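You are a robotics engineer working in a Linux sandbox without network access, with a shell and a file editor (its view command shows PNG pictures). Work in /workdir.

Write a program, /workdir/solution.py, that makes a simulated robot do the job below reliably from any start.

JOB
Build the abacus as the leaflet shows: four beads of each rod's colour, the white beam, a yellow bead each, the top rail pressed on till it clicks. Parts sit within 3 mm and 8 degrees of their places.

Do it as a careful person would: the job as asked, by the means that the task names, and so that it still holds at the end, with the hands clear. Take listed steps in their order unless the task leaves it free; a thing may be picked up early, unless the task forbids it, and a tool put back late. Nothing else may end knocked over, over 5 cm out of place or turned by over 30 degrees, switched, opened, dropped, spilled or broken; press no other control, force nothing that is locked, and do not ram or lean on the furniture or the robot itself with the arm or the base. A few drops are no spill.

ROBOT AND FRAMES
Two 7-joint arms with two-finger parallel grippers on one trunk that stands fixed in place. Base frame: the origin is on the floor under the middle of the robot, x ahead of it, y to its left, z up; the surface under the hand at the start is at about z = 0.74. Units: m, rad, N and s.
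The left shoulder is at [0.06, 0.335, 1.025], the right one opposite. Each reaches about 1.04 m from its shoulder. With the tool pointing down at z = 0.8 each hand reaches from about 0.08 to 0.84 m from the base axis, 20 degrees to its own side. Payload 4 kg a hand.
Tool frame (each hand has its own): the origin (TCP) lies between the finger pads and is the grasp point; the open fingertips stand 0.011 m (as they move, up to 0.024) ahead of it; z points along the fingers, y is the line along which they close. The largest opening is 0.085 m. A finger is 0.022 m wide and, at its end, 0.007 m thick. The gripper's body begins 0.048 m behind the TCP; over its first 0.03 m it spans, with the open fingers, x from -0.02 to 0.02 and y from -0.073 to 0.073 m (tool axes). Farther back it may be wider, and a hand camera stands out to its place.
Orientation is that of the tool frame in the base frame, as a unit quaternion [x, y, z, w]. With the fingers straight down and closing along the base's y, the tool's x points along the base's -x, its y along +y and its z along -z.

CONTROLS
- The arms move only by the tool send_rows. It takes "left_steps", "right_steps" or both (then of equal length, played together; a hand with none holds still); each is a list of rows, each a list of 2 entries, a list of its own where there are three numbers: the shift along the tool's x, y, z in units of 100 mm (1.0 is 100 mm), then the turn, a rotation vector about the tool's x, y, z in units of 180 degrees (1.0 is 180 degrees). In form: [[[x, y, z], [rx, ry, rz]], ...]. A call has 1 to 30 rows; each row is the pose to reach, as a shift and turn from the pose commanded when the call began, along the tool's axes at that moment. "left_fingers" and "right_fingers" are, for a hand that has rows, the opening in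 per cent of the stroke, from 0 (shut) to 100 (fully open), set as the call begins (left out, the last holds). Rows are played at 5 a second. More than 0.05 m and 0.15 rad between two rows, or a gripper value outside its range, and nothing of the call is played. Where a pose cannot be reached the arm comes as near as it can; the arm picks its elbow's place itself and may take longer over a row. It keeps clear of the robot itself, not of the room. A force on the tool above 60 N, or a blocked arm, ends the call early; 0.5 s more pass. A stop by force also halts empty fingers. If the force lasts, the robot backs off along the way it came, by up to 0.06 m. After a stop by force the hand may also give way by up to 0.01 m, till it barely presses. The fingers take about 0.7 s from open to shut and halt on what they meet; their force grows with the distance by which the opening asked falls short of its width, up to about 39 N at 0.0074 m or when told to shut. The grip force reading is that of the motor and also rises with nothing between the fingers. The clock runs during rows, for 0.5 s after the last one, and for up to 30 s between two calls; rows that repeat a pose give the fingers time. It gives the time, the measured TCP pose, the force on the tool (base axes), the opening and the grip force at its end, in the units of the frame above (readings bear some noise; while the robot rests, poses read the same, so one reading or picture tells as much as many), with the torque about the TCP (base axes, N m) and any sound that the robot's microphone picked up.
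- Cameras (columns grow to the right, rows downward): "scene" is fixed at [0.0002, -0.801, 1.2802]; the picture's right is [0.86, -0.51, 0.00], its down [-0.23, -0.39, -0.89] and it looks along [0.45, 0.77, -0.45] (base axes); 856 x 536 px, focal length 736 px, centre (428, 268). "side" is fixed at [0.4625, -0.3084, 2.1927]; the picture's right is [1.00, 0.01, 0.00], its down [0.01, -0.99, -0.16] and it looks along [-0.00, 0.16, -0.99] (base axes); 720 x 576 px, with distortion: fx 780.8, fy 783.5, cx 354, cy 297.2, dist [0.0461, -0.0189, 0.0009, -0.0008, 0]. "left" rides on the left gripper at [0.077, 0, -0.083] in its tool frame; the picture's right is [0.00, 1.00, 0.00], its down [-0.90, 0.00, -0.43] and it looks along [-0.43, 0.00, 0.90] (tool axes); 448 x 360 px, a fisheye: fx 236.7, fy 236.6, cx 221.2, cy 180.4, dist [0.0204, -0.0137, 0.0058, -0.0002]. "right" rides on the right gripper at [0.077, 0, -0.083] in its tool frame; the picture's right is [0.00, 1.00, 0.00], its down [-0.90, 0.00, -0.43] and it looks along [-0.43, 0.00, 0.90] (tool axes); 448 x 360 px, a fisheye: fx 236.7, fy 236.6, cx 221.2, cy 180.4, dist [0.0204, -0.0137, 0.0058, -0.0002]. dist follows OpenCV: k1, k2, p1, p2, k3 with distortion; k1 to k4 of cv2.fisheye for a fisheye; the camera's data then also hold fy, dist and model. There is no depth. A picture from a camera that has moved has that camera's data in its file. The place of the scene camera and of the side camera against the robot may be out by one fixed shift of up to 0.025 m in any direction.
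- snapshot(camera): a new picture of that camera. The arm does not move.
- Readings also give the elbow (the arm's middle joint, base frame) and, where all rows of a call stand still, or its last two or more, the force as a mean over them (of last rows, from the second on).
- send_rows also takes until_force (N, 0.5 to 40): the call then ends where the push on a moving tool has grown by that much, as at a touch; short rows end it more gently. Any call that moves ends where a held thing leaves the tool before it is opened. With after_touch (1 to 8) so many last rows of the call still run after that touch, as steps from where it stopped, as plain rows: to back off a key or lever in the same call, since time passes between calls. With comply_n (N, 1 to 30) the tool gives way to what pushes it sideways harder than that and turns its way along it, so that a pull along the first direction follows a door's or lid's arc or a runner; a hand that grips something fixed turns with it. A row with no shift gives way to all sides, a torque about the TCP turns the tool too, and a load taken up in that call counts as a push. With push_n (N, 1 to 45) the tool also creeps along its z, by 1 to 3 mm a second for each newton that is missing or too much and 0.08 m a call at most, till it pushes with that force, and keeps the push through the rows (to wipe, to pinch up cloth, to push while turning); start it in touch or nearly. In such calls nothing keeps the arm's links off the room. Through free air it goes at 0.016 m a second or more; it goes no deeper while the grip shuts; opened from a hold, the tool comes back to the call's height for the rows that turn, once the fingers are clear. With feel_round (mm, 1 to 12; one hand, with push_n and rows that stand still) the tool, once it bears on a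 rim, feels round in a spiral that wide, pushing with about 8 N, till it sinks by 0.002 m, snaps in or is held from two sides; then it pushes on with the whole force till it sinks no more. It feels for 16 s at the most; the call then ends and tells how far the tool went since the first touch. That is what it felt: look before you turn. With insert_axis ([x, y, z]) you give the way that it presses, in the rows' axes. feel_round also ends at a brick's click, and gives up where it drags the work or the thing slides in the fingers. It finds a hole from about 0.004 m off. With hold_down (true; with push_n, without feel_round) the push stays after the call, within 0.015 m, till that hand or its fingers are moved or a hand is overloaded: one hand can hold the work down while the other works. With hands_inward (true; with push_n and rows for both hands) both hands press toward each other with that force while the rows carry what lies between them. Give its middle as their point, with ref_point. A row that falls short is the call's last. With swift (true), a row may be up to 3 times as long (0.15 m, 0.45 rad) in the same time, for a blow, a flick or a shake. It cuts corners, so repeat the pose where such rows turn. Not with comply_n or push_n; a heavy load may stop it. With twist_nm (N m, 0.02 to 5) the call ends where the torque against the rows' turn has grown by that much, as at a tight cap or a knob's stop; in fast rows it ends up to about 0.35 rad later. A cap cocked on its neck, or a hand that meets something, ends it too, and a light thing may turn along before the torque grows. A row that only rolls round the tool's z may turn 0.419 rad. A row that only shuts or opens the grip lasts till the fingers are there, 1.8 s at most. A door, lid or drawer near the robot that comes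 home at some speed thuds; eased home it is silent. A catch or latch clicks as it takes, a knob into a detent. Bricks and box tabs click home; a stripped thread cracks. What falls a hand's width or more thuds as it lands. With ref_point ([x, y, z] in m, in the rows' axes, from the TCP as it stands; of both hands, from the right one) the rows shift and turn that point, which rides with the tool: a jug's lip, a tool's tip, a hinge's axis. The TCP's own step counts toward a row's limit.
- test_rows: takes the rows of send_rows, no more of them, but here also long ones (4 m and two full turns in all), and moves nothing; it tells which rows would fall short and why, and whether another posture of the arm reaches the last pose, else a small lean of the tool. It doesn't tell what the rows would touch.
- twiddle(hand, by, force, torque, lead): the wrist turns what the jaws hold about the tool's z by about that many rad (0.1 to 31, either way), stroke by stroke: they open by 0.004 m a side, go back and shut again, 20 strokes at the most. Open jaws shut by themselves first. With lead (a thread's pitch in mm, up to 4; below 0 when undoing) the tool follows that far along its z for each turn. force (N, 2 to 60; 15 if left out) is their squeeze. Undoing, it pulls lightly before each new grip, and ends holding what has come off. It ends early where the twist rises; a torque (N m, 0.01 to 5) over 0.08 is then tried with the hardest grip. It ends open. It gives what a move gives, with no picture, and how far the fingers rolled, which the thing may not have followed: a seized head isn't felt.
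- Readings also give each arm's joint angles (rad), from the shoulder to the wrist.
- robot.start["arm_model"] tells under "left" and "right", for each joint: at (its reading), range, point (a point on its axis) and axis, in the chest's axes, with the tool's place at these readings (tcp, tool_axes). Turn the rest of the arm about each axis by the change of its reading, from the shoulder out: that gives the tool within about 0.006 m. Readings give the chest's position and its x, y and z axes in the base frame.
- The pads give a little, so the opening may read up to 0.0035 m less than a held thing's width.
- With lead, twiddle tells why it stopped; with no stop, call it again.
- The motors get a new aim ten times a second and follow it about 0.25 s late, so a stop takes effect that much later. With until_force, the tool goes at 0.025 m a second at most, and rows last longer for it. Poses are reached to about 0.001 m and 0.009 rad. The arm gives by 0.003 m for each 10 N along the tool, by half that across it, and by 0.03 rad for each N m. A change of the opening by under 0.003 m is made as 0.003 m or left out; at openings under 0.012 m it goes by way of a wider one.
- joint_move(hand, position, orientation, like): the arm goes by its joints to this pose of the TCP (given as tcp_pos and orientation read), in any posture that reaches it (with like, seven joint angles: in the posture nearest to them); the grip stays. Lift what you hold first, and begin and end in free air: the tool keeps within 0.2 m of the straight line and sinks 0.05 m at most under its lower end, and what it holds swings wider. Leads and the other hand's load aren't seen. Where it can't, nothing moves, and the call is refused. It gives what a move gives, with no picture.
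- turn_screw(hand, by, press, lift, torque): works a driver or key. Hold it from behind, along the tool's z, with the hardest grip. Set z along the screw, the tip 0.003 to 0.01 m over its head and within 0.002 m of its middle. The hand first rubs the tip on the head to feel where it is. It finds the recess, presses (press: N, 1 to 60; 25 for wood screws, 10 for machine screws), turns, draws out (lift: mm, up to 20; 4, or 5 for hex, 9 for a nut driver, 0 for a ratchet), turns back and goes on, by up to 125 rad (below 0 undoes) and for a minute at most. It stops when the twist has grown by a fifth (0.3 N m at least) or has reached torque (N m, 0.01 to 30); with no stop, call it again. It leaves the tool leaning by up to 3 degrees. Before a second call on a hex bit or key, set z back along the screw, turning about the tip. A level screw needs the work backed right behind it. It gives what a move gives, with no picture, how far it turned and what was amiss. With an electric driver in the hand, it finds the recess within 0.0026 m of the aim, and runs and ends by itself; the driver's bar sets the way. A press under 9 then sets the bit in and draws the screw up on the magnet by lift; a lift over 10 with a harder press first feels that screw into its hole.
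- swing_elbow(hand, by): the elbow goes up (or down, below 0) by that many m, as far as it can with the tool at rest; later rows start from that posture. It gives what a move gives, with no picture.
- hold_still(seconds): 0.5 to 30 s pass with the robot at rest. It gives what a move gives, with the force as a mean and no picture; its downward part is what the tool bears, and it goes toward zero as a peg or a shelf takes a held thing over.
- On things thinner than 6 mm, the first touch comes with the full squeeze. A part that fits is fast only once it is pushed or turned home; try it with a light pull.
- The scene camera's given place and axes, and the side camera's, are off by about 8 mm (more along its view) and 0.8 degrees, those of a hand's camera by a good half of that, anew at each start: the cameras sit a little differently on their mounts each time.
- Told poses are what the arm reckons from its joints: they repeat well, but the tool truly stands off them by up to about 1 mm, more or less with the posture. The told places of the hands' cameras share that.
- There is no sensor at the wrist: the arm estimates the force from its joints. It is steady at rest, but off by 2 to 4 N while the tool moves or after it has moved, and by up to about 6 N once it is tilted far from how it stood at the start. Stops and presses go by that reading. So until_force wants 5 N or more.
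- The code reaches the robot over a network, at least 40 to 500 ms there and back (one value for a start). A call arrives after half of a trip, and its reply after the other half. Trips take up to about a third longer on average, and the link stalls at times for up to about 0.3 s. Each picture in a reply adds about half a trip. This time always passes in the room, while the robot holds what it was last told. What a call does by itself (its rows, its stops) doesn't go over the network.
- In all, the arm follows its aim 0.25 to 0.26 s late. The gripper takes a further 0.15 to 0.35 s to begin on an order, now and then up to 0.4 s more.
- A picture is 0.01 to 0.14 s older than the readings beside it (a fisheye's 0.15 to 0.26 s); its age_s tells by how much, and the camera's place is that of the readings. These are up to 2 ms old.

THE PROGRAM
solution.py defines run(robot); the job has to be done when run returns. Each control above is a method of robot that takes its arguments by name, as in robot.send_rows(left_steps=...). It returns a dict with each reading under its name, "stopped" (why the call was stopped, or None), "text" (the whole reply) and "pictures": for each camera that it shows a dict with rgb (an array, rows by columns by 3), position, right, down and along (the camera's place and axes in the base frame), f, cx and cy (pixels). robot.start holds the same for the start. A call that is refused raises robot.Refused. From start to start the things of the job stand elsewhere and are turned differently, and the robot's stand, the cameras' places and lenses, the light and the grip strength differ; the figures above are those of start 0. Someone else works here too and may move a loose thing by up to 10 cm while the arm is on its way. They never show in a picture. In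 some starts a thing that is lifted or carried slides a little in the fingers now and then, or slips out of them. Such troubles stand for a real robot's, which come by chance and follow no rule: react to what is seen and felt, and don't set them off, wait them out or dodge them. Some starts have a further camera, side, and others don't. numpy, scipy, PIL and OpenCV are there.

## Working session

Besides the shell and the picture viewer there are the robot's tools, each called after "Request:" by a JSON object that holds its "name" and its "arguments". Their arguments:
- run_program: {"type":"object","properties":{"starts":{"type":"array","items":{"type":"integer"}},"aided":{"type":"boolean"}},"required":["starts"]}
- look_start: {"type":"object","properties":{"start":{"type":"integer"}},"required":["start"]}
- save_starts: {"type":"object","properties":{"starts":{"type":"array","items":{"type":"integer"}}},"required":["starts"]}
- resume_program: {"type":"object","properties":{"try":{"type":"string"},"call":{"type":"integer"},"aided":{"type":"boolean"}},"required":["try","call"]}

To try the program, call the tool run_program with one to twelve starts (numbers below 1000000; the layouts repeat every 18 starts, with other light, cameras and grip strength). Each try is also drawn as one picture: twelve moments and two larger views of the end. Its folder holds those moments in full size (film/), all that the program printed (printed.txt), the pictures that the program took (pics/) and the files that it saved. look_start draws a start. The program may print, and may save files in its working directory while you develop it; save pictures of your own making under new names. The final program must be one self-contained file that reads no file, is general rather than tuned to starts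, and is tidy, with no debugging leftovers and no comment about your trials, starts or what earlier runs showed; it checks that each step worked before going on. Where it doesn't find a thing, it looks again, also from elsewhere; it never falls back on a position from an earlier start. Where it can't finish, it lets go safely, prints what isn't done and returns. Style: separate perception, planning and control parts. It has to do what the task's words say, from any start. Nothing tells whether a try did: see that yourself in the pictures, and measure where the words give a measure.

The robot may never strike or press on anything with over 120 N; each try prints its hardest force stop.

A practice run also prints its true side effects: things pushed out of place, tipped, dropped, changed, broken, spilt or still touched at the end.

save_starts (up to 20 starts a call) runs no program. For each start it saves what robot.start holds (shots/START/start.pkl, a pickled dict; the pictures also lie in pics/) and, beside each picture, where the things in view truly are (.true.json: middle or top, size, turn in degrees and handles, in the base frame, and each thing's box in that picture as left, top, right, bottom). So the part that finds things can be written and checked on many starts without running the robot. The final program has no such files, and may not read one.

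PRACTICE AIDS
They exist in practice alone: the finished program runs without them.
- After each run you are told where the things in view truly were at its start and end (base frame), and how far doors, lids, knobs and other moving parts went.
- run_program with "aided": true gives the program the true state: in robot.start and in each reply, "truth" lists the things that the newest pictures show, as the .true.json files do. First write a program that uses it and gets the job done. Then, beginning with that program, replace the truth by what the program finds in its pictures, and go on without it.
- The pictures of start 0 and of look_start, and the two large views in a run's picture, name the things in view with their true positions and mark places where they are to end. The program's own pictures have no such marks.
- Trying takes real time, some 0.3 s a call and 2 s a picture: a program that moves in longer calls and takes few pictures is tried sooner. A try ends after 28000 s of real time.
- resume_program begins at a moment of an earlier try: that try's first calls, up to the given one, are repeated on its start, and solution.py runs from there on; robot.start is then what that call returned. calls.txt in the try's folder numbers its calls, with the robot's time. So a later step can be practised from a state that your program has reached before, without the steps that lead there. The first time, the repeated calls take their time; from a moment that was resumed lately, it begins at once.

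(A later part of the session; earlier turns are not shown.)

View /workdir/dev/a.png

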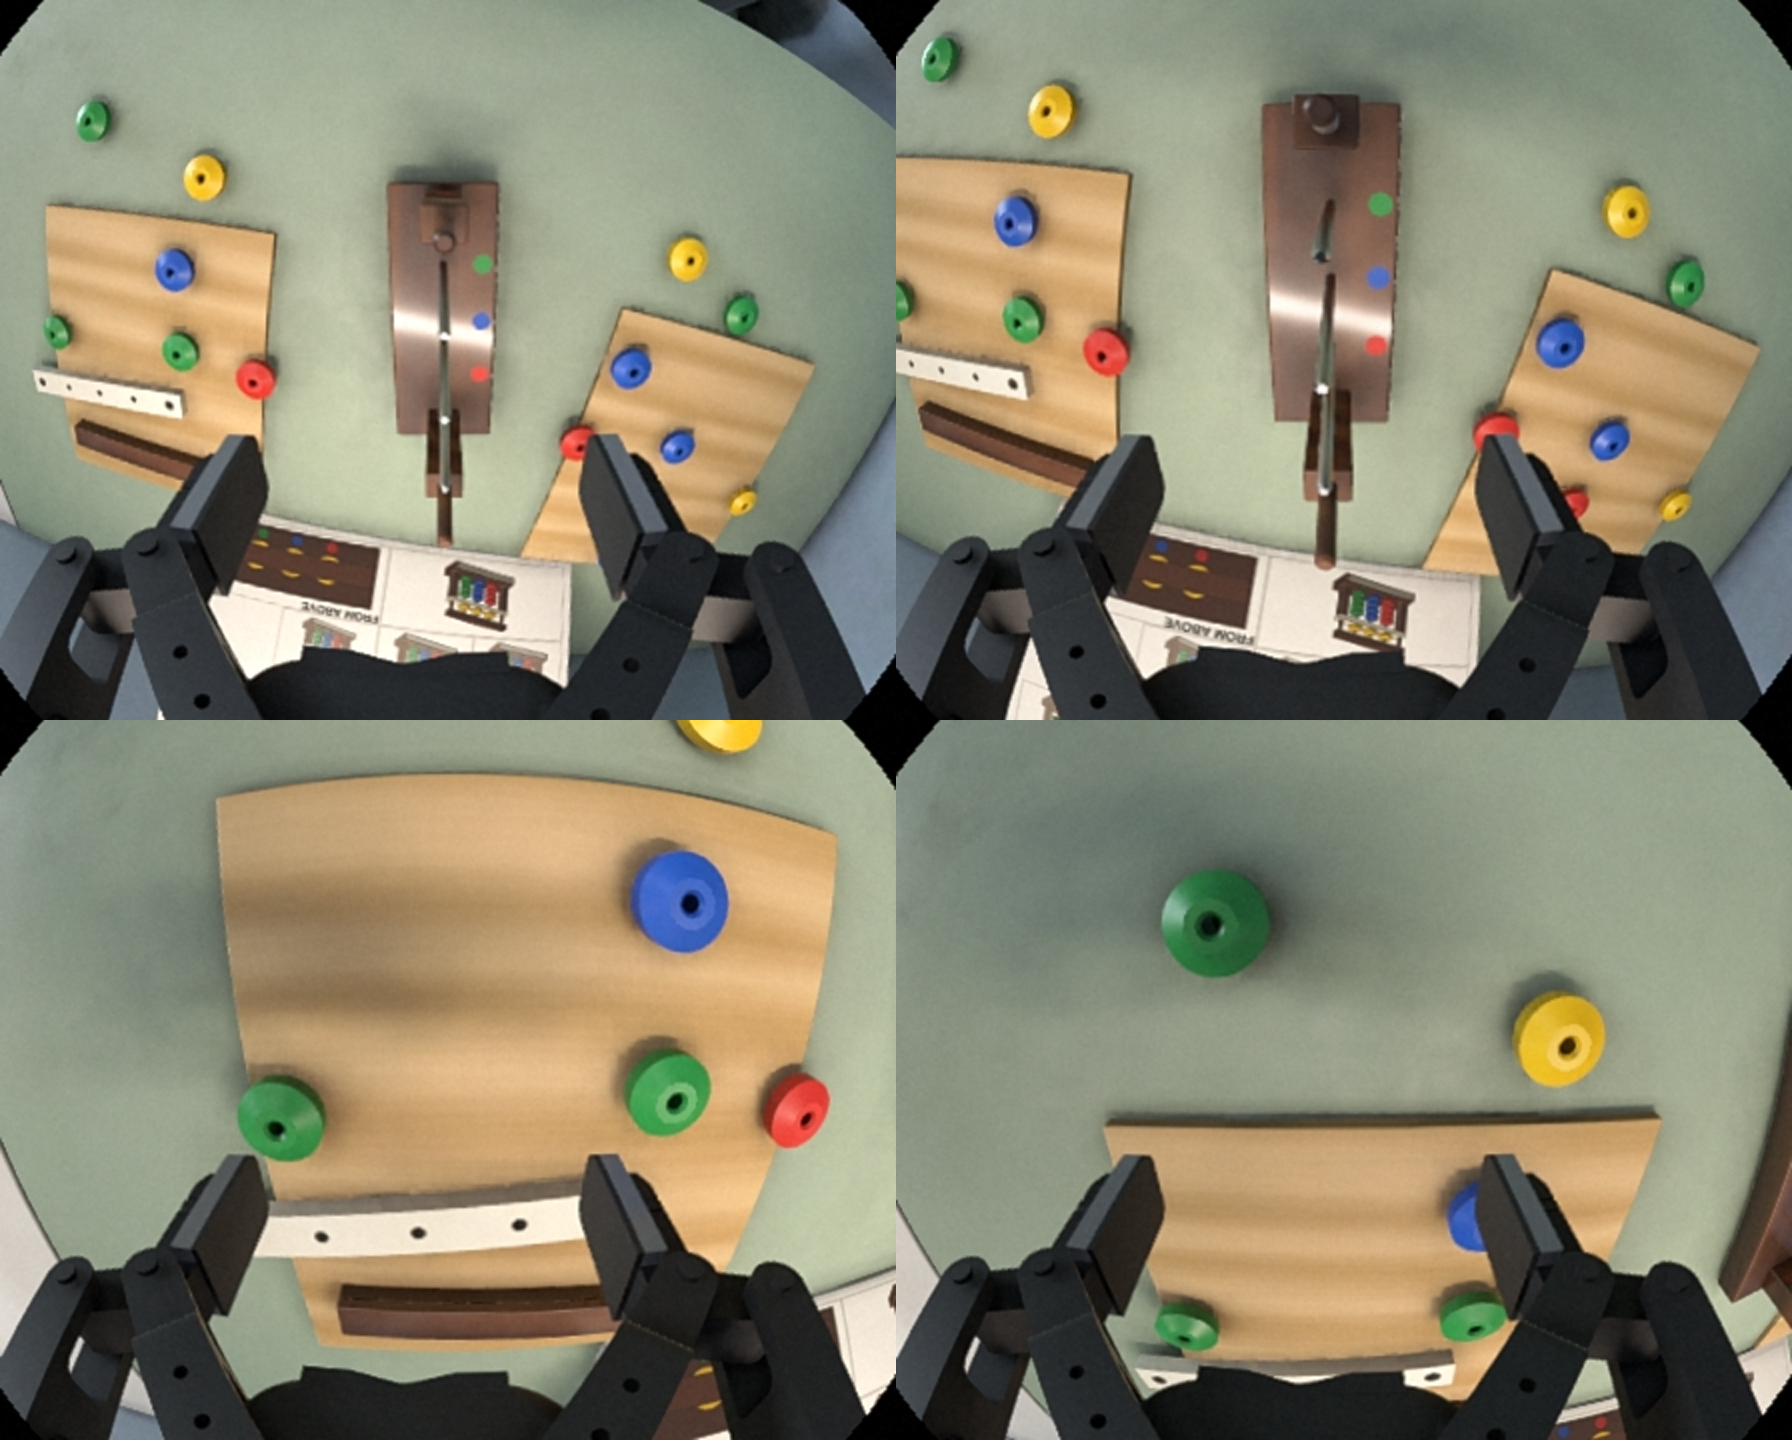

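```bash
cd /workdir; cat > dev/kin.py <<'E'
import numpy as np,pickle
from scipy.spatial.transform import Rotation as Rot
s=pickle.load(open('shots/2/start.pkl','rb'))
def fk(m,q):
    R=np.eye(3);t=np.zeros(3);pts=[];ax=[]
    for i in range(7):
        p=np.array(m['point'][i]);a=np.array(m['axis'][i]);a=a/np.linalg.norm(a)
        pts.append(R@p+t);ax.append(R@a)
        Ri=Rot.from_rotvec(a*(q[i]-m['at'][i])).as_matrix()
        t=t+R@(p-Ri@p);R=R@Ri
    return R@np.array(m['tcp'])+t,R@np.array(m['tool_axes']).T,np.array(pts),np.array(ax)
if __name__=='__main__':
  np.set_printoptions(precision=4,suppress=True)
  for h in ('left','right'):
    p,R,pts,ax=fk(s['arm_model'][h],np.zeros(7))
    print(h,p,R,pts,ax,sep='\n')
E
python3 dev/kin.py; python3 -c "
import cv2,numpy as np
a=cv2.imread('shots/5/pics/000_scene.png')[0:260,280:520]
b=cv2.imread('shots/1/pics/000_scene.png')[0:260,400:640]
c=cv2.imread('shots/5/pics/000_side.png')[100:360,480:720]
d=cv2.imread('shots/4/pics/000_side.png')[0:260,130:370]
m=np.hstack([a,b,c,d]);m=(255*(m/255.)**0.6).astype(np.uint8)
cv2.imwrite('dev/a.png',cv2.resize(m,None,fx=2,fy=2,interpolation=cv2.INTER_CUBIC))
"
```

```text
left
[0.0599 0.3287 1.0446]
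[[-1.      0.0001 -0.0001]
 [-0.0001 -1.      0.0001]
 [-0.0002  0.0001  1.    ]]
[[ 0.06    0.33   -0.1284]
 [ 0.06    0.3354  0.    ]
 [ 0.06    0.3418  0.2104]
 [ 0.06    0.3353  0.4207]
 [ 0.06    0.3291  0.6291]
 [ 0.06    0.3289  0.7351]
 [ 0.06    0.3287  0.9025]]
[[ 0.      0.     -1.    ]
 [-0.0001  1.      0.    ]
 [-0.      0.      1.    ]
 [-0.0001  1.     -0.    ]
 [-0.0001  0.      1.    ]
 [-0.0002  1.     -0.    ]
 [-0.0001  0.0001  1.    ]]
right
[ 0.0601 -0.3286  1.0445]
[[-1.      0.0002  0.0001]
 [-0.0002 -1.     -0.0001]
 [ 0.0001 -0.0001  1.    ]]
[[ 0.06   -0.33   -0.1284]
 [ 0.06   -0.3354 -0.    ]
 [ 0.0601 -0.3417  0.2103]
 [ 0.06   -0.3353  0.4207]
 [ 0.06   -0.329   0.6292]
 [ 0.0601 -0.3287  0.735 ]
 [ 0.0601 -0.3286  0.9024]]
[[ 0.      0.      1.    ]
 [ 0.      1.      0.    ]
 [-0.     -0.     -1.    ]
 [-0.0001  1.     -0.    ]
 [-0.0002 -0.     -1.    ]
 [-0.0002  1.      0.    ]
 [-0.0001  0.0001 -1.    ]]
```

View /workdir/dev/a.png

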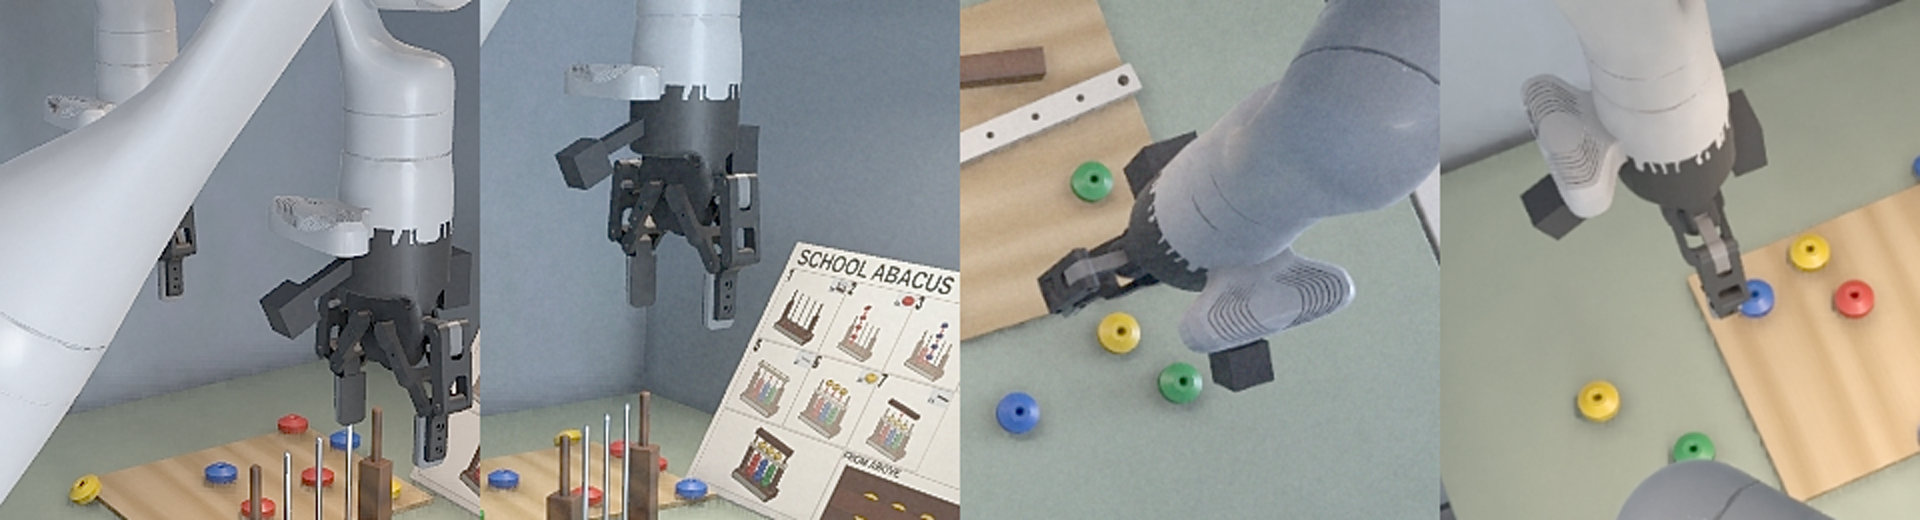

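```bash
cd /workdir; cat > dev/explore_base.py <<'E'
import numpy as np, pickle, time
from scipy.spatial.transform import Rotation as Rot
LOG=[]
def pose(r,h): return np.array(r[h+'_tcp_pos']), Rot.from_quat(r[h+'_orientation']).as_matrix()
def down(yaw,tilt=0.,lean=0.,az=0.):
    yaw,tilt,lean,az=np.radians([yaw,tilt,lean,az])
    L=Rot.from_rotvec(lean*np.array([np.sin(az),-np.cos(az),0])).as_matrix()
    return L@Rot.from_euler('z',yaw).as_matrix()@np.diag([-1.,1,-1])@Rot.from_euler('y',tilt).as_matrix()
class B:
    def __init__(s,robot): s.r=robot; s.last=robot.start
    def go(s,h,p,R,step=0.04,**kw):
        p0,R0=pose(s.last,h)
        d=R0.T@(np.array(p)-p0); w=Rot.from_matrix(R0.T@R).as_rotvec()
        n=int(max(1,np.ceil(np.linalg.norm(d)/step),np.ceil(np.linalg.norm(w)/0.14)))
        rows=[[list(d*k/n*10),list(w*k/n/np.pi)] for k in range(1,n+1)]
        rows+= [rows[-1]]
        s.last=s.r.send_rows(**{h+'_steps':rows},**kw)
        p1,R1=pose(s.last,h)
        print('go',h,s.last['clock'],np.round((p1-p)*1000,1),np.round(Rot.from_matrix(R.T@R1).as_rotvec(),3),s.last['stopped'],s.last[h+'_joint angles'],s.last[h+'_force'],s.last[h+'_width'],s.last[h+'_grasp_force'],[k for k in s.last if 'sound' in k or 'hear' in k])
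        LOG.append(('go',s.last))
    def grip(s,h,pc,n=5):
        s.last=s.r.send_rows(**{h+'_steps':[[[0,0,0],[0,0,0]]]*n,h+'_fingers':pc})
        print('grip',pc,s.last[h+'_width'],s.last[h+'_grasp_force'],s.last[h+'_force'],[l for l in s.last['text'].split('\n') if not l.startswith(('left','right','chest'))])
        LOG.append(('grip',s.last))
    def snap(s,c,tag=''):
        r=s.r.snapshot(camera=c); LOG.append(('snap',r,s.last,tag))
    def look(s,h,p,R,tag=''):
        s.go(h,p,R); s.snap(h,tag)
def run(robot):
    try: main(B(robot),robot)
    finally: pickle.dump(LOG,open('log.pkl','wb'))
E
cat dev/explore_base.py - > solution.py <<'E'
def main(b,robot):
    # start 3: base (0.556,-0.005) yaw -161
    b.go('left',[0.38,0.42,1.05],down(-10))
    c=np.array([0.556,-0.005]); h='right'
    b.look(h,[0.5,-0.1,1.0],down(0),'base')
    b.look(h,[*c,0.96],down(19),'base')
    b.look(h,[*(c+[0,-0.03]),0.94],down(0),'base')
    b.look(h,[*c,0.95],down(-30),'base')
    b.look(h,[*c,0.945],down(-71),'base')
    b.look(h,[*(c+[0.03,0.01]),0.935],down(-71),'base')
    b.look(h,[*(c+[-0.03,-0.01]),0.935],down(-71),'base')
    b.look(h,[*c,0.95],down(-115),'base')
    b.look(h,[*c,0.95],down(-161),'base')
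    b.look(h,[*c,0.95],down(-205),'base')
    b.look(h,[*c,0.945],down(-251),'base')
    b.look(h,[*(c+[0.02,-0.06]),0.94],down(-251,-25),'base')
    b.look(h,[*(c+[0.03,-0.09]),0.94],down(-251,-40),'base')
    b.go(h,[*(c+[0.03,-0.09]),0.97],down(-251,-20))
    b.look(h,[*(c+[-0.05,-0.1]),0.96],down(-160),'base')
    b.look(h,[*(c+[-0.05,-0.1]),0.96],down(-60),'base')
    b.look(h,[*(c+[-0.15,-0.1]),0.93],down(15,-30),'base')
    b.look(h,[*(c+[-0.15,-0.1]),0.85],down(30,-40),'base')
    b.go(h,[*(c+[-0.15,-0.1]),0.95],down(0))
    b.look(h,[0.6,-0.3,0.95],down(0),'bars')
    b.look(h,[0.72,-0.3,0.88],down(0,0,10,0),'bars')
    b.look(h,[0.72,-0.3,0.86],down(-45,0,10,0),'bars')
    b.look(h,[0.70,-0.35,0.86],down(-90,0,10,0),'bars')
    b.look(h,[0.66,-0.35,0.84],down(-135,0,0,0),'bars')
    b.look(h,[0.62,-0.33,0.84],down(-180,0,0,0),'bars')
    b.look(h,[0.62,-0.33,0.84],down(-90,0,0,0),'bars')
    b.look(h,[0.62,-0.33,0.82],down(0,-25,0,0),'bars')
    # gripper seen from the other hand
    b.go(h,[0.40,-0.25,1.0],down(0))
    b.go(h,[0.36,-0.22,0.95],down(-90))
    b.go(h,[0.36,-0.22,0.95],down(-180))
    b.go('left',[0.36,0.12,0.98],down(-90,-55))
    b.snap('left','grip')
    b.go(h,[0.36,-0.22,0.95],down(-90)); b.snap('left','grip')
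    for pc in (65,43,28,0):
        b.grip(h,pc); b.snap('left','grip'); b.snap('right','fingers')
E
```

```text
(no output)
```

Request:
{"name": "run_program", "arguments": {"starts": [3]}}

```text
start 3: the program ran to its end; ended at 101 s after 72 calls; force stops 0; side effects: none; picture: runs/004_start3/film.png
truly, at the start (base frame, m): abacus base middle [0.556, -0.005, 0.824], turned -161.0 degrees; red bead middle [0.796, 0.25, 0.757], turned -112.0 degrees; red bead middle [0.768, 0.103, 0.752], turned -60.0 degrees; red bead middle [0.83, 0.317, 0.753], turned -120.0 degrees; red bead middle [0.622, -0.208, 0.757], turned -67.0 degrees; yellow bead middle [0.687, 0.132, 0.757], turned 134.0 degrees; blue bead middle [0.706, 0.243, 0.757], turned -11.0 degrees; blue bead middle [0.765, 0.182, 0.757], turned -123.0 degrees; blue bead middle [0.386, 0.203, 0.749], turned 53.0 degrees; blue bead middle [0.606, -0.444, 0.749], turned -70.0 degrees; yellow bead middle [0.533, 0.31, 0.757], turned -149.0 degrees; green bead middle [0.816, -0.292, 0.752], turned 100.0 degrees; green bead middle [0.554, 0.248, 0.757], turned 101.0 degrees; green bead middle [0.673, -0.263, 0.757], turned 98.0 degrees; green bead middle [0.475, -0.434, 0.749], turned 73.0 degrees; yellow bead middle [0.51, -0.239, 0.757], turned 155.0 degrees
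truly, at the end (base frame, m): abacus base middle [0.556, -0.005, 0.824], turned -161.0 degrees; red bead middle [0.796, 0.25, 0.757], turned -112.0 degrees; red bead middle [0.768, 0.103, 0.752], turned -60.0 degrees; red bead middle [0.83, 0.317, 0.753], turned -120.0 degrees; red bead middle [0.622, -0.208, 0.757], turned -67.0 degrees; yellow bead middle [0.687, 0.132, 0.757], turned 134.0 degrees; blue bead middle [0.706, 0.243, 0.757], turned -11.0 degrees; blue bead middle [0.765, 0.182, 0.757], turned -123.0 degrees; blue bead middle [0.386, 0.203, 0.749], turned 53.0 degrees; blue bead middle [0.606, -0.444, 0.749], turned -70.0 degrees; yellow bead middle [0.533, 0.31, 0.757], turned -149.0 degrees; green bead middle [0.816, -0.292, 0.752], turned 100.0 degrees; green bead middle [0.554, 0.248, 0.757], turned 101.0 degrees; green bead middle [0.673, -0.263, 0.757], turned 98.0 degrees; green bead middle [0.475, -0.434, 0.749], turned 73.0 degrees; yellow bead middle [0.51, -0.239, 0.757], turned 155.0 degrees
83, 1.126, 2.098] [0.7, 0.6, -1.6] 0.0853 0.0 []
go right 53.8 [-0.5 -0.5 -0.5] [ 0.002  0.004 -0.002] None [-0.384, 0.791, -0.892, 1.272, 0.602, 1.353, 2.66] [-1.1, -1.0, 1.4] 0.0853 0.2 []
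go right 55.9 [ 0.7 -0.1  0. ] [-0.002 -0.004  0.004] None [-0.283, 0.983, -0.799, 1.091, 0.747, 1.148, 2.676] [0.0, 0.4, 1.4] 0.0853 0.0 []
go right 58.4 [-0.1 -0.1  1.1] [ 0.    -0.001 -0.   ] None [-0.225, 0.956, -0.628, 1.117, 0.611, 1.061, 1.955] [-1.3, 1.3, 1.3] 0.0853 0.0 []
go right 61.0 [-0.1  0.3 -0.3] [ 0.     0.004 -0.001] None [-0.278, 0.883, -0.496, 1.218, 0.463, 0.967, 1.312] [1.1, 2.5, 0.4] 0.0853 0.0 []
go right 63.5 [-0.3 -0.3 -0.8] [-0.001 -0.007  0.001] None [-0.175, 0.899, -0.298, 1.171, 0.267, 1.112, 0.648] [0.8, 0.0, 0.6] 0.0853 0.0 []
go right 66.1 [0.8 0.4 0.6] [0.002 0.004 0.   ] None [-0.063, 0.791, -0.108, 1.365, 0.089, 0.99, -0.063] [1.4, -1.3, 0.8] 0.0853 0.2 []
go right 69.8 [-0.8 -0.6 -0.2] [-0.     0.003 -0.003] None [-0.276, 0.852, -0.517, 1.358, 0.443, 1.047, 1.258] [-2.3, -1.8, -0.1] 0.0853 0.1 []
go right 73.5 [ 0.   0.2 -0.3] [0.006 0.003 0.001] None [-0.38, 0.737, -0.574, 1.881, 1.22, 0.394, 2.054] [1.9, -1.4, 0.6] 0.0853 0.0 []
go right 76.5 [-0.3 -0.5  0.3] [-0.004 -0.006  0.   ] None [-0.696, 0.36, -1.21, 1.831, 0.361, 1.196, 2.517] [1.6, 0.3, -0.7] 0.0853 0.1 []
go right 79.8 [ 0.7 -0.4  0. ] [ 0.01  -0.001  0.   ] None [-0.316, 0.236, -0.787, 2.009, 0.199, 0.983, 1.002] [0.0, 1.3, 2.3] 0.0853 0.0 []
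go right 83.2 [-0.5  0.5  0. ] [-0.     0.004 -0.002] None [-0.07, 0.178, -0.483, 2.026, 0.103, 0.956, -0.466] [0.5, -0.9, -0.2] 0.0853 0.0 []
go left 84.3 [ 18.4 284.9  68.1] [-0.637  0.768 -1.211] stopped in row 2 (left hand): the arm was blocked (upper arm on something outside); the commanded pose is now the measured one [-1.422, 0.482, -1.658, 1.784, 0.468, 1.386, 3.063] [1.3, -1.4, -0.5] 0.0853 0.1 []
go right 88.0 [-0.4  0.2  0.3] [ 0.    -0.003 -0.003] None [-0.267, 0.215, -0.726, 2.018, 0.175, 0.97, 1.026] [0.2, -0.8, -0.4] 0.0853 0.1 []
grip 65 0.0553 0.1 [0.2, -0.8, -0.5] ['clock: 90.8', 'the left upper arm leant on something, up to 10 N', 'stops so far: 1']
grip 43 0.036 0.1 [0.3, -0.7, -0.8] ['clock: 93.9', 'the left upper arm leant on something, up to 10 N', 'stops so far: 1']
grip 28 0.024 0.1 [0.4, 0.1, -0.5] ['clock: 96.8', 'the left upper arm leant on something, up to 11 N', 'stops so far: 1']
grip 0 0.0 29.1 [0.4, 0.2, -0.5] ['clock: 100.0', 'the left upper arm leant on something, up to 10 N', 'stops so far: 1']
```

```bash
cd /workdir; head -23 runs/004_start3/printed.txt | cut -c1-170; python3 -c "
import pickle
L=pickle.load(open('runs/004_start3/log.pkl','rb'))
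for l in L:
    if l[0]=='go' and l[1]['stopped']: print(l[1]['text'])
"
```

```text
go left 3.1 [0.2 0.2 0.5] [ 0.004 -0.002 -0.   ] None [-1.386, 0.449, -1.566, 1.744, 0.45, 1.41, 3.061] [0.3, -0.4, 0.9] 0.0853 0.1 []
go right 4.8 [ 0.1  0.  -0.2] [ 0.    -0.002  0.   ] None [0.052, 0.59, -0.749, 1.356, 0.4, 1.346, 2.339] [0.2, -1.8, 0.6] 0.0853 0.1 []
go right 7.0 [-0.5 -0.1 -0.1] [ 0.004  0.001 -0.002] None [0.274, 0.855, -0.747, 1.012, 0.545, 1.452, 2.58] [-0.9, 1.4, 1.7] 0.0853 0.0 []
go right 9.0 [0.1 0.2 0.3] [-0.006  0.004  0.004] None [0.22, 0.815, -0.684, 1.133, 0.485, 1.347, 2.293] [-0.2, -0.4, 0.8] 0.0853 0.1 []
go right 11.1 [-0.3  0.6 -0.3] [ 0.     0.    -0.004] None [0.339, 0.819, -0.557, 1.037, 0.403, 1.386, 1.801] [0.4, -0.9, -0.5] 0.0853 0.0 []
go right 13.7 [-0.2 -0.2 -0.9] [ 0.001 -0.006  0.001] None [0.405, 0.792, -0.393, 1.051, 0.288, 1.349, 1.147] [-0.8, -0.1, 1.3] 0.0853 0.1 []
go right 15.3 [ 0.6 -0.8  0.8] [0.002 0.003 0.001] None [0.414, 0.88, -0.386, 0.901, 0.293, 1.407, 1.185] [-1.5, -1.5, 0.6] 0.0853 0.1 []
go right 17.3 [-0.5  0.1 -0.4] [-0.003  0.002  0.001] None [0.384, 0.721, -0.407, 1.227, 0.278, 1.243, 1.115] [2.0, -0.9, -1.2] 0.0853 0.0 []
go right 19.9 [0.3 0.8 0.2] [ 0.002 -0.003 -0.004] None [0.482, 0.77, -0.218, 1.037, 0.155, 1.353, 0.466] [-0.9, 1.8, 1.2] 0.0853 0.0 []
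go right 22.5 [-0.3 -0.8  0.4] [-0.003  0.004  0.004] None [0.564, 0.749, -0.033, 1.059, 0.026, 1.332, -0.267] [0.4, -0.2, 0.8] 0.0853 0.0 []
go right 25.1 [ 0.4 -0.3  0.1] [0.    0.002 0.001] None [0.642, 0.749, 0.14, 1.059, -0.096, 1.337, -0.955] [0.3, -1.0, 0.8] 0.0853 0.1 []
go right 27.7 [-0.2  0.6 -0.4] [ 0.002 -0.004 -0.002] None [0.726, 0.759, 0.319, 1.079, -0.227, 1.333, -1.674] [-1.1, -1.0, 0.0] 0.0853 0.0 []
go right 29.9 [-0.3 -0.5 -0.2] [ 0.     0.003 -0.001] None [0.316, 0.738, 0.133, 1.21, -0.541, 1.299, -1.276] [0.7, 0.8, 1.4] 0.0853 0.1 []
go right 31.6 [ 0.6  0.4 -0.3] [-0.001 -0.002  0.004] None [0.094, 0.824, 0.033, 1.187, -0.707, 1.401, -1.089] [1.2, 0.7, 0.8] 0.0853 0.1 []
go right 33.6 [-0.2  0.8  0.5] [-0.001  0.004  0.   ] None [0.321, 0.707, 0.171, 1.136, -0.461, 1.382, -1.321] [-0.7, 0.6, 0.4] 0.0853 0.1 []
go right 36.9 [-0.3  0.   0. ] [ 0.001  0.004 -0.005] None [0.408, 0.522, -0.087, 1.447, 0.045, 1.173, -0.148] [0.2, 0.0, 1.1] 0.0853 0.0 []
go right 40.9 [ 0.2 -0.9  0.3] [0.001 0.006 0.002] None [0.15, 0.579, -0.515, 1.428, 0.284, 1.211, 1.398] [-2.7, -0.4, 0.2] 0.0853 0.2 []
go right 44.2 [0.3 0.2 0. ] [ 0.002 -0.003 -0.001] None [0.244, 0.213, -0.588, 2.267, 1.063, 0.435, 1.681] [0.9, -0.6, 1.1] 0.0853 0.0 []
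go right 47.6 [-0.4 -0.3 12.1] [0.025 0.035 0.037] None [0.017, 0.557, -0.853, 2.527, 2.297, 0.702, 0.737] [-1.5, 0.1, 0.9] 0.0853 0.0 []
go right 51.3 [-0.2  0.1  0.5] [-0.002 -0.006 -0.002] None [-0.084, 0.527, -0.979, 1.745, 0.483, 1.126, 2.098] [0.7, 0.6, -1.6] 0.0853 0.0 []
go right 53.8 [-0.5 -0.5 -0.5] [ 0.002  0.004 -0.002] None [-0.384, 0.791, -0.892, 1.272, 0.602, 1.353, 2.66] [-1.1, -1.0, 1.4] 0.0853 0.2 []
go right 55.9 [ 0.7 -0.1  0. ] [-0.002 -0.004  0.004] None [-0.283, 0.983, -0.799, 1.091, 0.747, 1.148, 2.676] [0.0, 0.4, 1.4] 0.0853 0.0 []
go right 58.4 [-0.1 -0.1  1.1] [ 0.    -0.001 -0.   ] None [-0.225, 0.956, -0.628, 1.117, 0.611, 1.061, 1.955] [-1.3, 1.3, 1.3] 0.0853 0.0 []
clock: 84.3
left_tcp_pos: [0.3784, 0.4049, 1.0481]
left_orientation: [0.121, 0.992, -0.012, 0.016]
left_force: [1.3, -1.4, -0.5]
left_moment: [0.37, 0.28, 0.09]
left_width: 0.0853
left_grasp_force: 0.1
left_joint angles: [-1.422, 0.482, -1.658, 1.784, 0.468, 1.386, 3.063]
left_elbow: [0.076, 0.5191, 1.401]
right_tcp_pos: [0.3596, -0.2199, 0.9497]
right_orientation: [1.0, 0.002, 0.002, 0.0]
right_force: [-0.5, -0.1, -0.2]
right_moment: [0.15, -0.14, -0.09]
right_width: 0.0853
right_grasp_force: 0.0
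right_joint angles: [-0.07, 0.178, -0.483, 2.028, 0.103, 0.956, -0.464]
right_elbow: [0.131, -0.341, 1.439]
left joints allow a turn about the tool's z of: [0.698, -6.283]
the left upper arm leant on something, up to 17 N
chest position: [0.0002, -0.0003, 1.0246]
chest axes: [[1.0, 0.0, -0.0002], [0.0, 1.0, 0.0004], [0.0002, -0.0004, 1.0]]
stops so far: 1
stopped in row 2 (left hand): the arm was blocked (upper arm on something outside); the commanded pose is now the measured one
```

View /workdir/runs/004_start3/film.png

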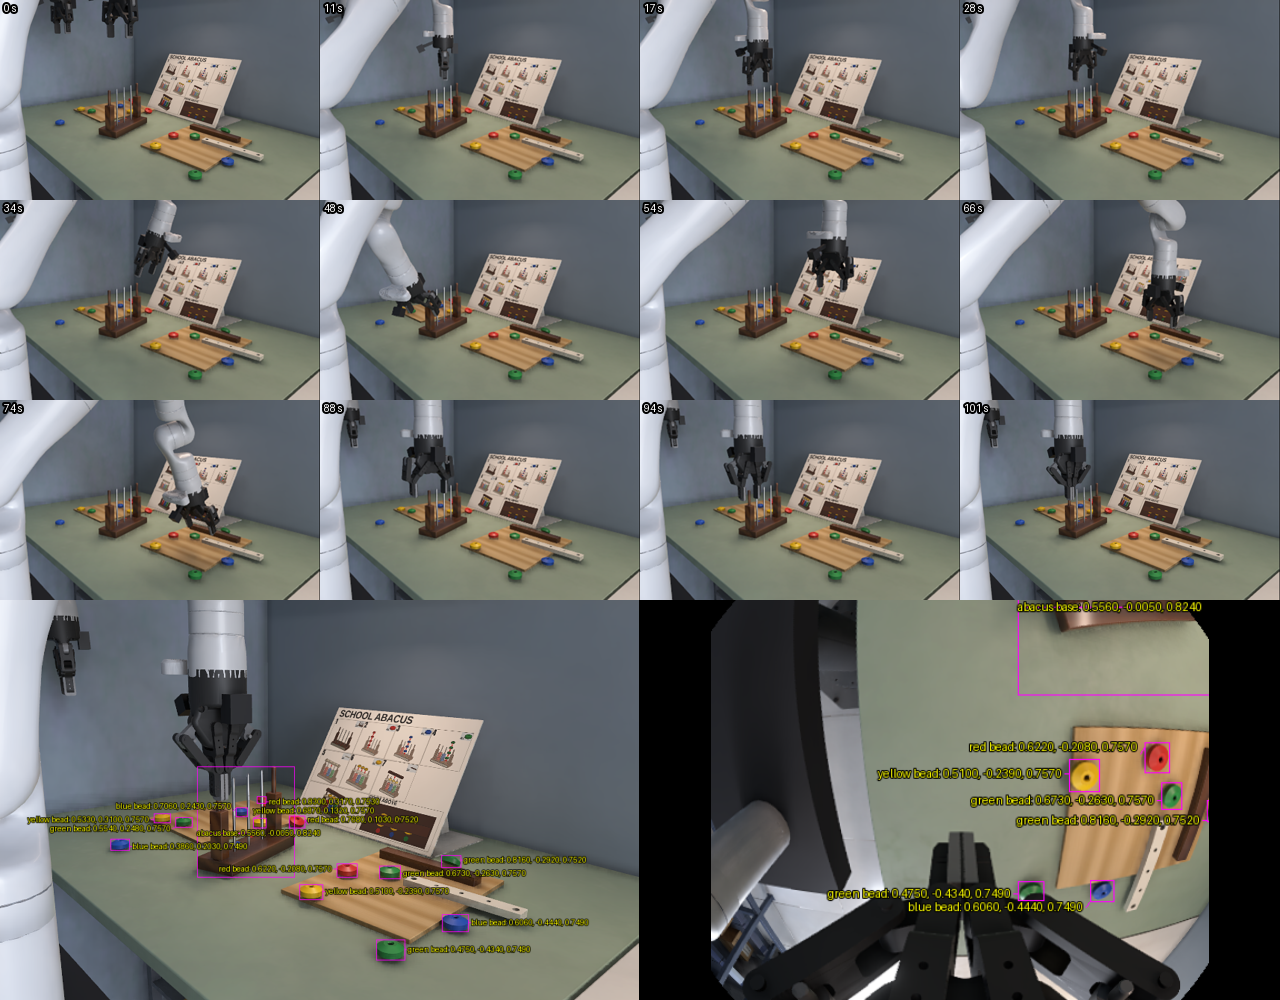

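```bash
cd /workdir; cat > dev/ortho.py <<'E'
import cv2,numpy as np,pickle
def proj(p,X):
    R=np.array([p['right'],p['down'],p['along']]);c=(X-p['position'])@R.T
    x=c[...,0]/c[...,2];y=c[...,1]/c[...,2]
    if 'dist' in p:
        k=p['dist'];r2=x*x+y*y;f=1+k[0]*r2+k[1]*r2**2
        x,y=x*f+2*k[2]*x*y+k[3]*(r2+2*x*x),y*f+k[2]*(r2+2*y*y)+2*k[3]*x*y
    return p['f']*x+p['cx'],p.get('fy',p['f'])*y+p['cy']
ims=[]
S=0.004
for i in range(18):
    s=pickle.load(open(f'shots/{i}/start.pkl','rb'))
    xs=np.arange(1.25,0.1,-S);ys=np.arange(0.8,-0.65,-S)
    X=np.stack([*np.meshgrid(xs,ys,indexing='ij'),np.full((len(xs),len(ys)),0.75)],-1)
    p=s['pictures']['side'];u,v=proj(p,X)
    m=cv2.remap(p['rgb'][...,::-1].copy(),u.astype('f'),v.astype('f'),cv2.INTER_LINEAR)
    for y in (0.6,0,): cv2.line(m,(int((0.8-y)/S),0),(int((0.8-y)/S),999),(0,255,255),1)
    for sy in (0.335,-0.335): cv2.circle(m,(int((0.8-sy)/S),int((1.25-0.06)/S)),int(0.72/S),(255,0,255),1)
    cv2.putText(m,str(i),(5,20),0,0.7,(255,255,255),2)
    ims.append(m)
cv2.imwrite('dev/a.png',np.vstack([np.hstack(ims[i:i+6]) for i in (0,6,12)]))
E
python3 dev/ortho.py
cat > dev/dls.py <<'E'
import sys;sys.path.insert(0,'dev')
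from kin import *
L=[l[1] for l in pickle.load(open('runs/004_start3/log.pkl','rb')) if l[0]=='go']
s=pickle.load(open('shots/3/start.pkl','rb'))
np.set_printoptions(precision=3,suppress=True,linewidth=200)
h='right';m=s['arm_model'][h];ch=np.array([0,0,1.0248])
prev=s
for r in L[1:]:
    q=np.array(prev[h+'_joint angles']);p0,R0,_,_=fk(m,q)
    p1=np.array(r[h+'_tcp_pos'])-ch;R1=Rot.from_quat(r[h+'_orientation']).as_matrix()
    w=Rot.from_matrix(R0.T@R1).as_rotvec()
    for t in np.linspace(0,1,40)[1:]:
        pt=p0+t*(p1-p0);Rt=R0@Rot.from_rotvec(w*t).as_matrix()
        for k in range(2):
            p,R,P,A=fk(m,q);J=np.vstack([np.cross(A,p-P).T,A.T])
            e=np.r_[pt-p,Rot.from_matrix(Rt@R.T).as_rotvec()]
            q=q+J.T@np.linalg.solve(J@J.T+1e-6*np.eye(6),e)
    print(q-np.array(r[h+'_joint angles']),r[h+'_elbow'],r[h+'_joint angles'][2])
    prev=r
E
python3 dev/dls.py
```

```text
[ 0.    -0.     0.002  0.002 -0.    -0.001  0.   ] [0.2909, -0.3249, 1.3769] -0.749
[ 0.002 -0.001  0.001  0.002 -0.001 -0.001  0.   ] [0.3651, -0.2511, 1.304] -0.747
[-0.001  0.001 -0.001 -0.001  0.     0.    -0.   ] [0.3582, -0.27, 1.316] -0.684
[-0.002 -0.001 -0.002  0.002  0.002 -0.002 -0.001] [0.3501, -0.2351, 1.3152] -0.557
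[-0.001  0.001 -0.001  0.001  0.001  0.     0.   ] [0.336, -0.2178, 1.322] -0.393
[ 0.001  0.     0.001 -0.002  0.001  0.001  0.001] [0.3581, -0.2049, 1.2951] -0.386
[-0.     0.002  0.001 -0.002  0.001  0.001  0.   ] [0.318, -0.2319, 1.342] -0.407
[-0.002  0.    -0.001 -0.     0.     0.    -0.   ] [0.321, -0.1999, 1.328] -0.218
[-0.    -0.001  0.001  0.001  0.    -0.001  0.001] [0.3051, -0.182, 1.333] -0.033
[ 0.001  0.     0.002 -0.    -0.001  0.001  0.001] [0.293, -0.1619, 1.332] 0.14
[-0.     0.001  0.001 -0.001 -0.001  0.001  0.001] [0.2821, -0.1411, 1.3289] 0.319
[ 0.    -0.001  0.003  0.003 -0.003 -0.003  0.003] [0.3321, -0.2471, 1.335] 0.133
[ 0.     0.001  0.002 -0.001 -0.001  0.002  0.   ] [0.3679, -0.3062, 1.31] 0.033
[ 0.002  0.     0.001 -0.001 -0.     0.    -0.001] [0.3219, -0.2489, 1.3441] 0.171
[ 0.004 -0.002  0.004  0.001 -0.001 -0.002  0.   ] [0.254, -0.252, 1.3899] -0.087
[ 0.003 -0.001  0.003  0.    -0.001 -0.     0.   ] [0.2859, -0.3021, 1.3789] -0.515
[-0.     0.    -0.001  0.002  0.004 -0.001 -0.005] [0.145, -0.316, 1.437] -0.588
[ 0.123 -0.067  0.182  0.004  0.113 -0.086 -0.13 ] [0.2791, -0.3341, 1.3839] -0.853
[-0.009  0.007 -0.018 -0.     0.013  0.005 -0.012] [0.266, -0.356, 1.3911] -0.979
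[-0.001  0.001 -0.004  0.     0.004  0.002 -0.002] [0.331, -0.448, 1.3242] -0.892
[-0.002  0.002 -0.008 -0.001  0.006  0.003 -0.004] [0.3919, -0.4341, 1.262] -0.799
[-0.003  0.003 -0.008 -0.001  0.006  0.001 -0.004] [0.392, -0.413, 1.2698] -0.628
[ 0.01  -0.004  0.021  0.001 -0.021 -0.004  0.013] [0.3688, -0.4241, 1.2941] -0.496
[-0.002  0.002 -0.008 -0.     0.006  0.001 -0.004] [0.382, -0.392, 1.2879] -0.298
[-0.002 -0.002 -0.005  0.001  0.005 -0.003 -0.003] [0.3569, -0.3538, 1.3222] -0.108
[ 0.004 -0.002  0.011 -0.    -0.011 -0.004  0.009] [0.3611, -0.4221, 1.3038] -0.517
[-0.005  0.003 -0.008  0.002  0.01   0.008 -0.01 ] [0.3179, -0.44, 1.3389] -0.574
[-0.005  0.002 -0.006 -0.001  0.003  0.001 -0.004] [0.1631, -0.4288, 1.421] -1.21
[-0.011  0.005 -0.013 -0.002  0.004  0.002 -0.004] [0.147, -0.366, 1.435] -0.787
[-0.019  0.002 -0.023  0.001  0.006 -0.    -0.005] [0.131, -0.341, 1.439] -0.483
[-0.001  0.    -0.     0.    -0.    -0.002  0.003] [0.131, -0.341, 1.439] -0.483
[-0.021  0.005 -0.027 -0.001  0.01   0.002 -0.01 ] [0.1401, -0.359, 1.4372] -0.726
```

View /workdir/dev/a.png

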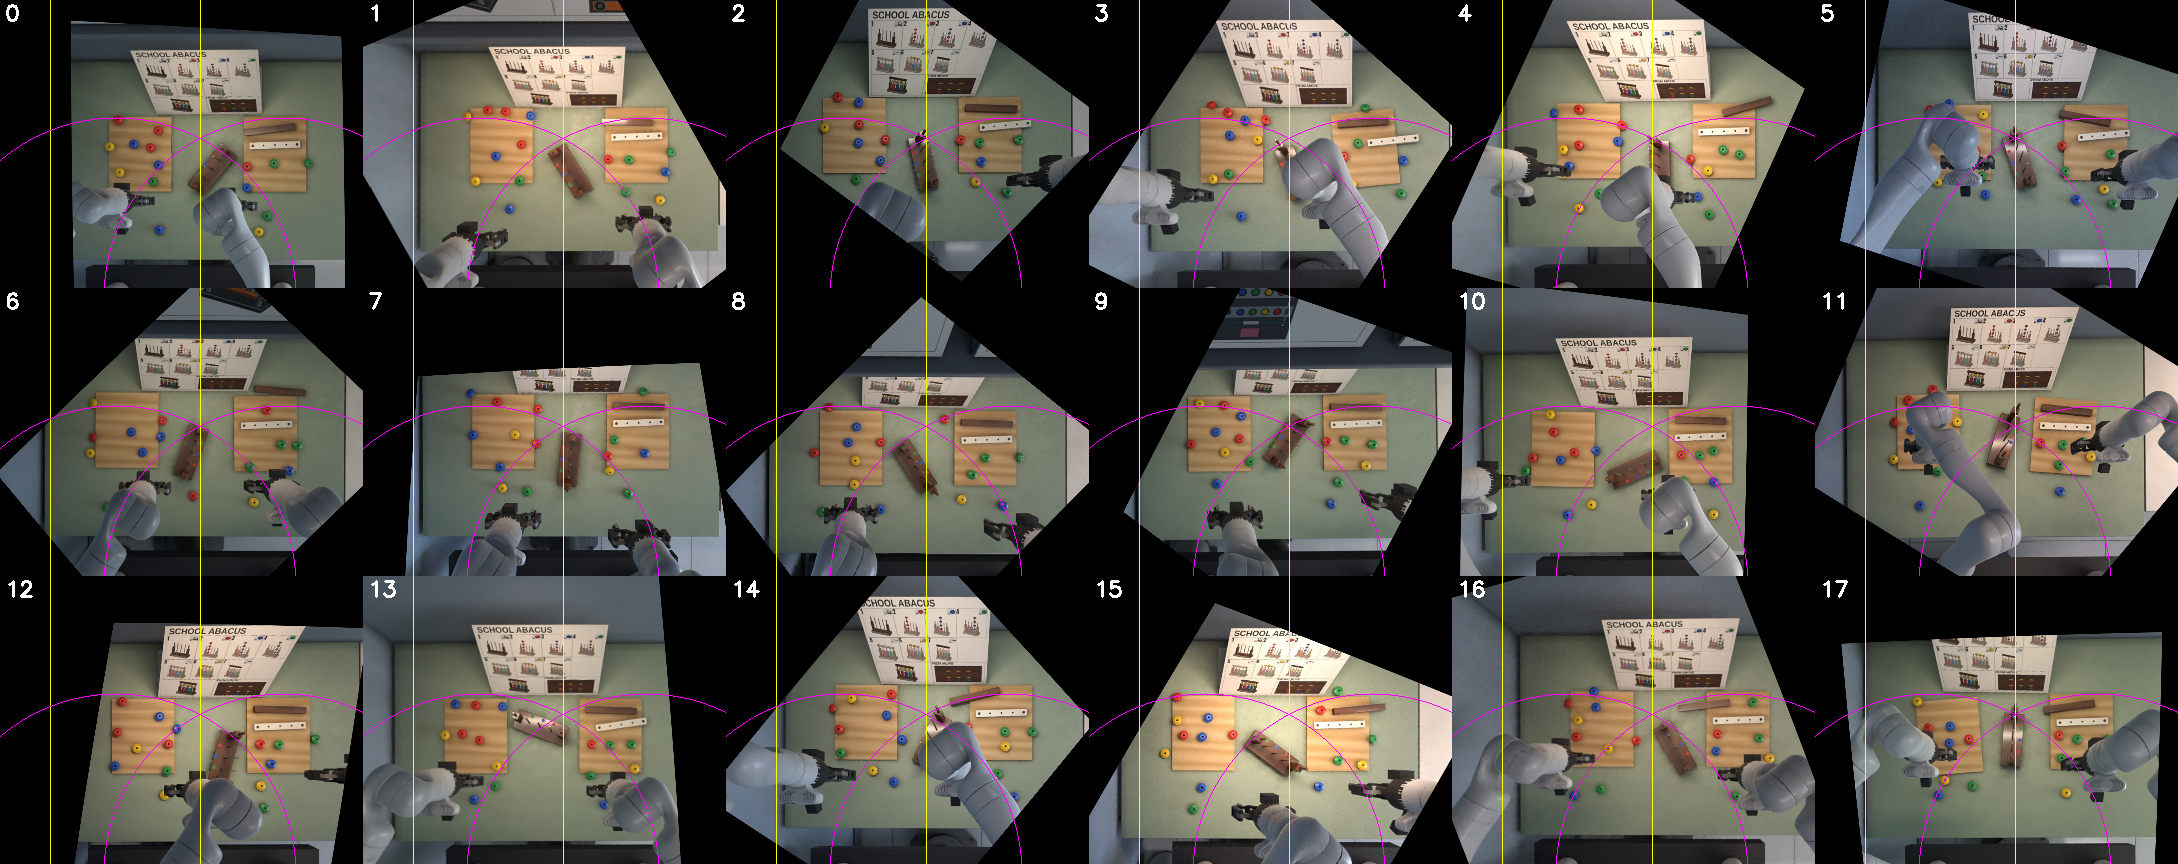

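```bash
cd /workdir; python3 -c "
import cv2,numpy as np,pickle
L=[l for l in pickle.load(open('runs/004_start3/log.pkl','rb')) if l[0]=='snap']
print(len(L))
g=lambda i:list(L[i][1]['pictures'].values())[0]['rgb'][...,::-1]
ims=[cv2.resize(g(i),None,fx=2,fy=2,interpolation=cv2.INTER_CUBIC) for i in (4,12,16,20)]
cv2.imwrite('dev/a.png',np.vstack([np.hstack(ims[i:i+2]) for i in (0,2)]))
"
```

```text
35
```

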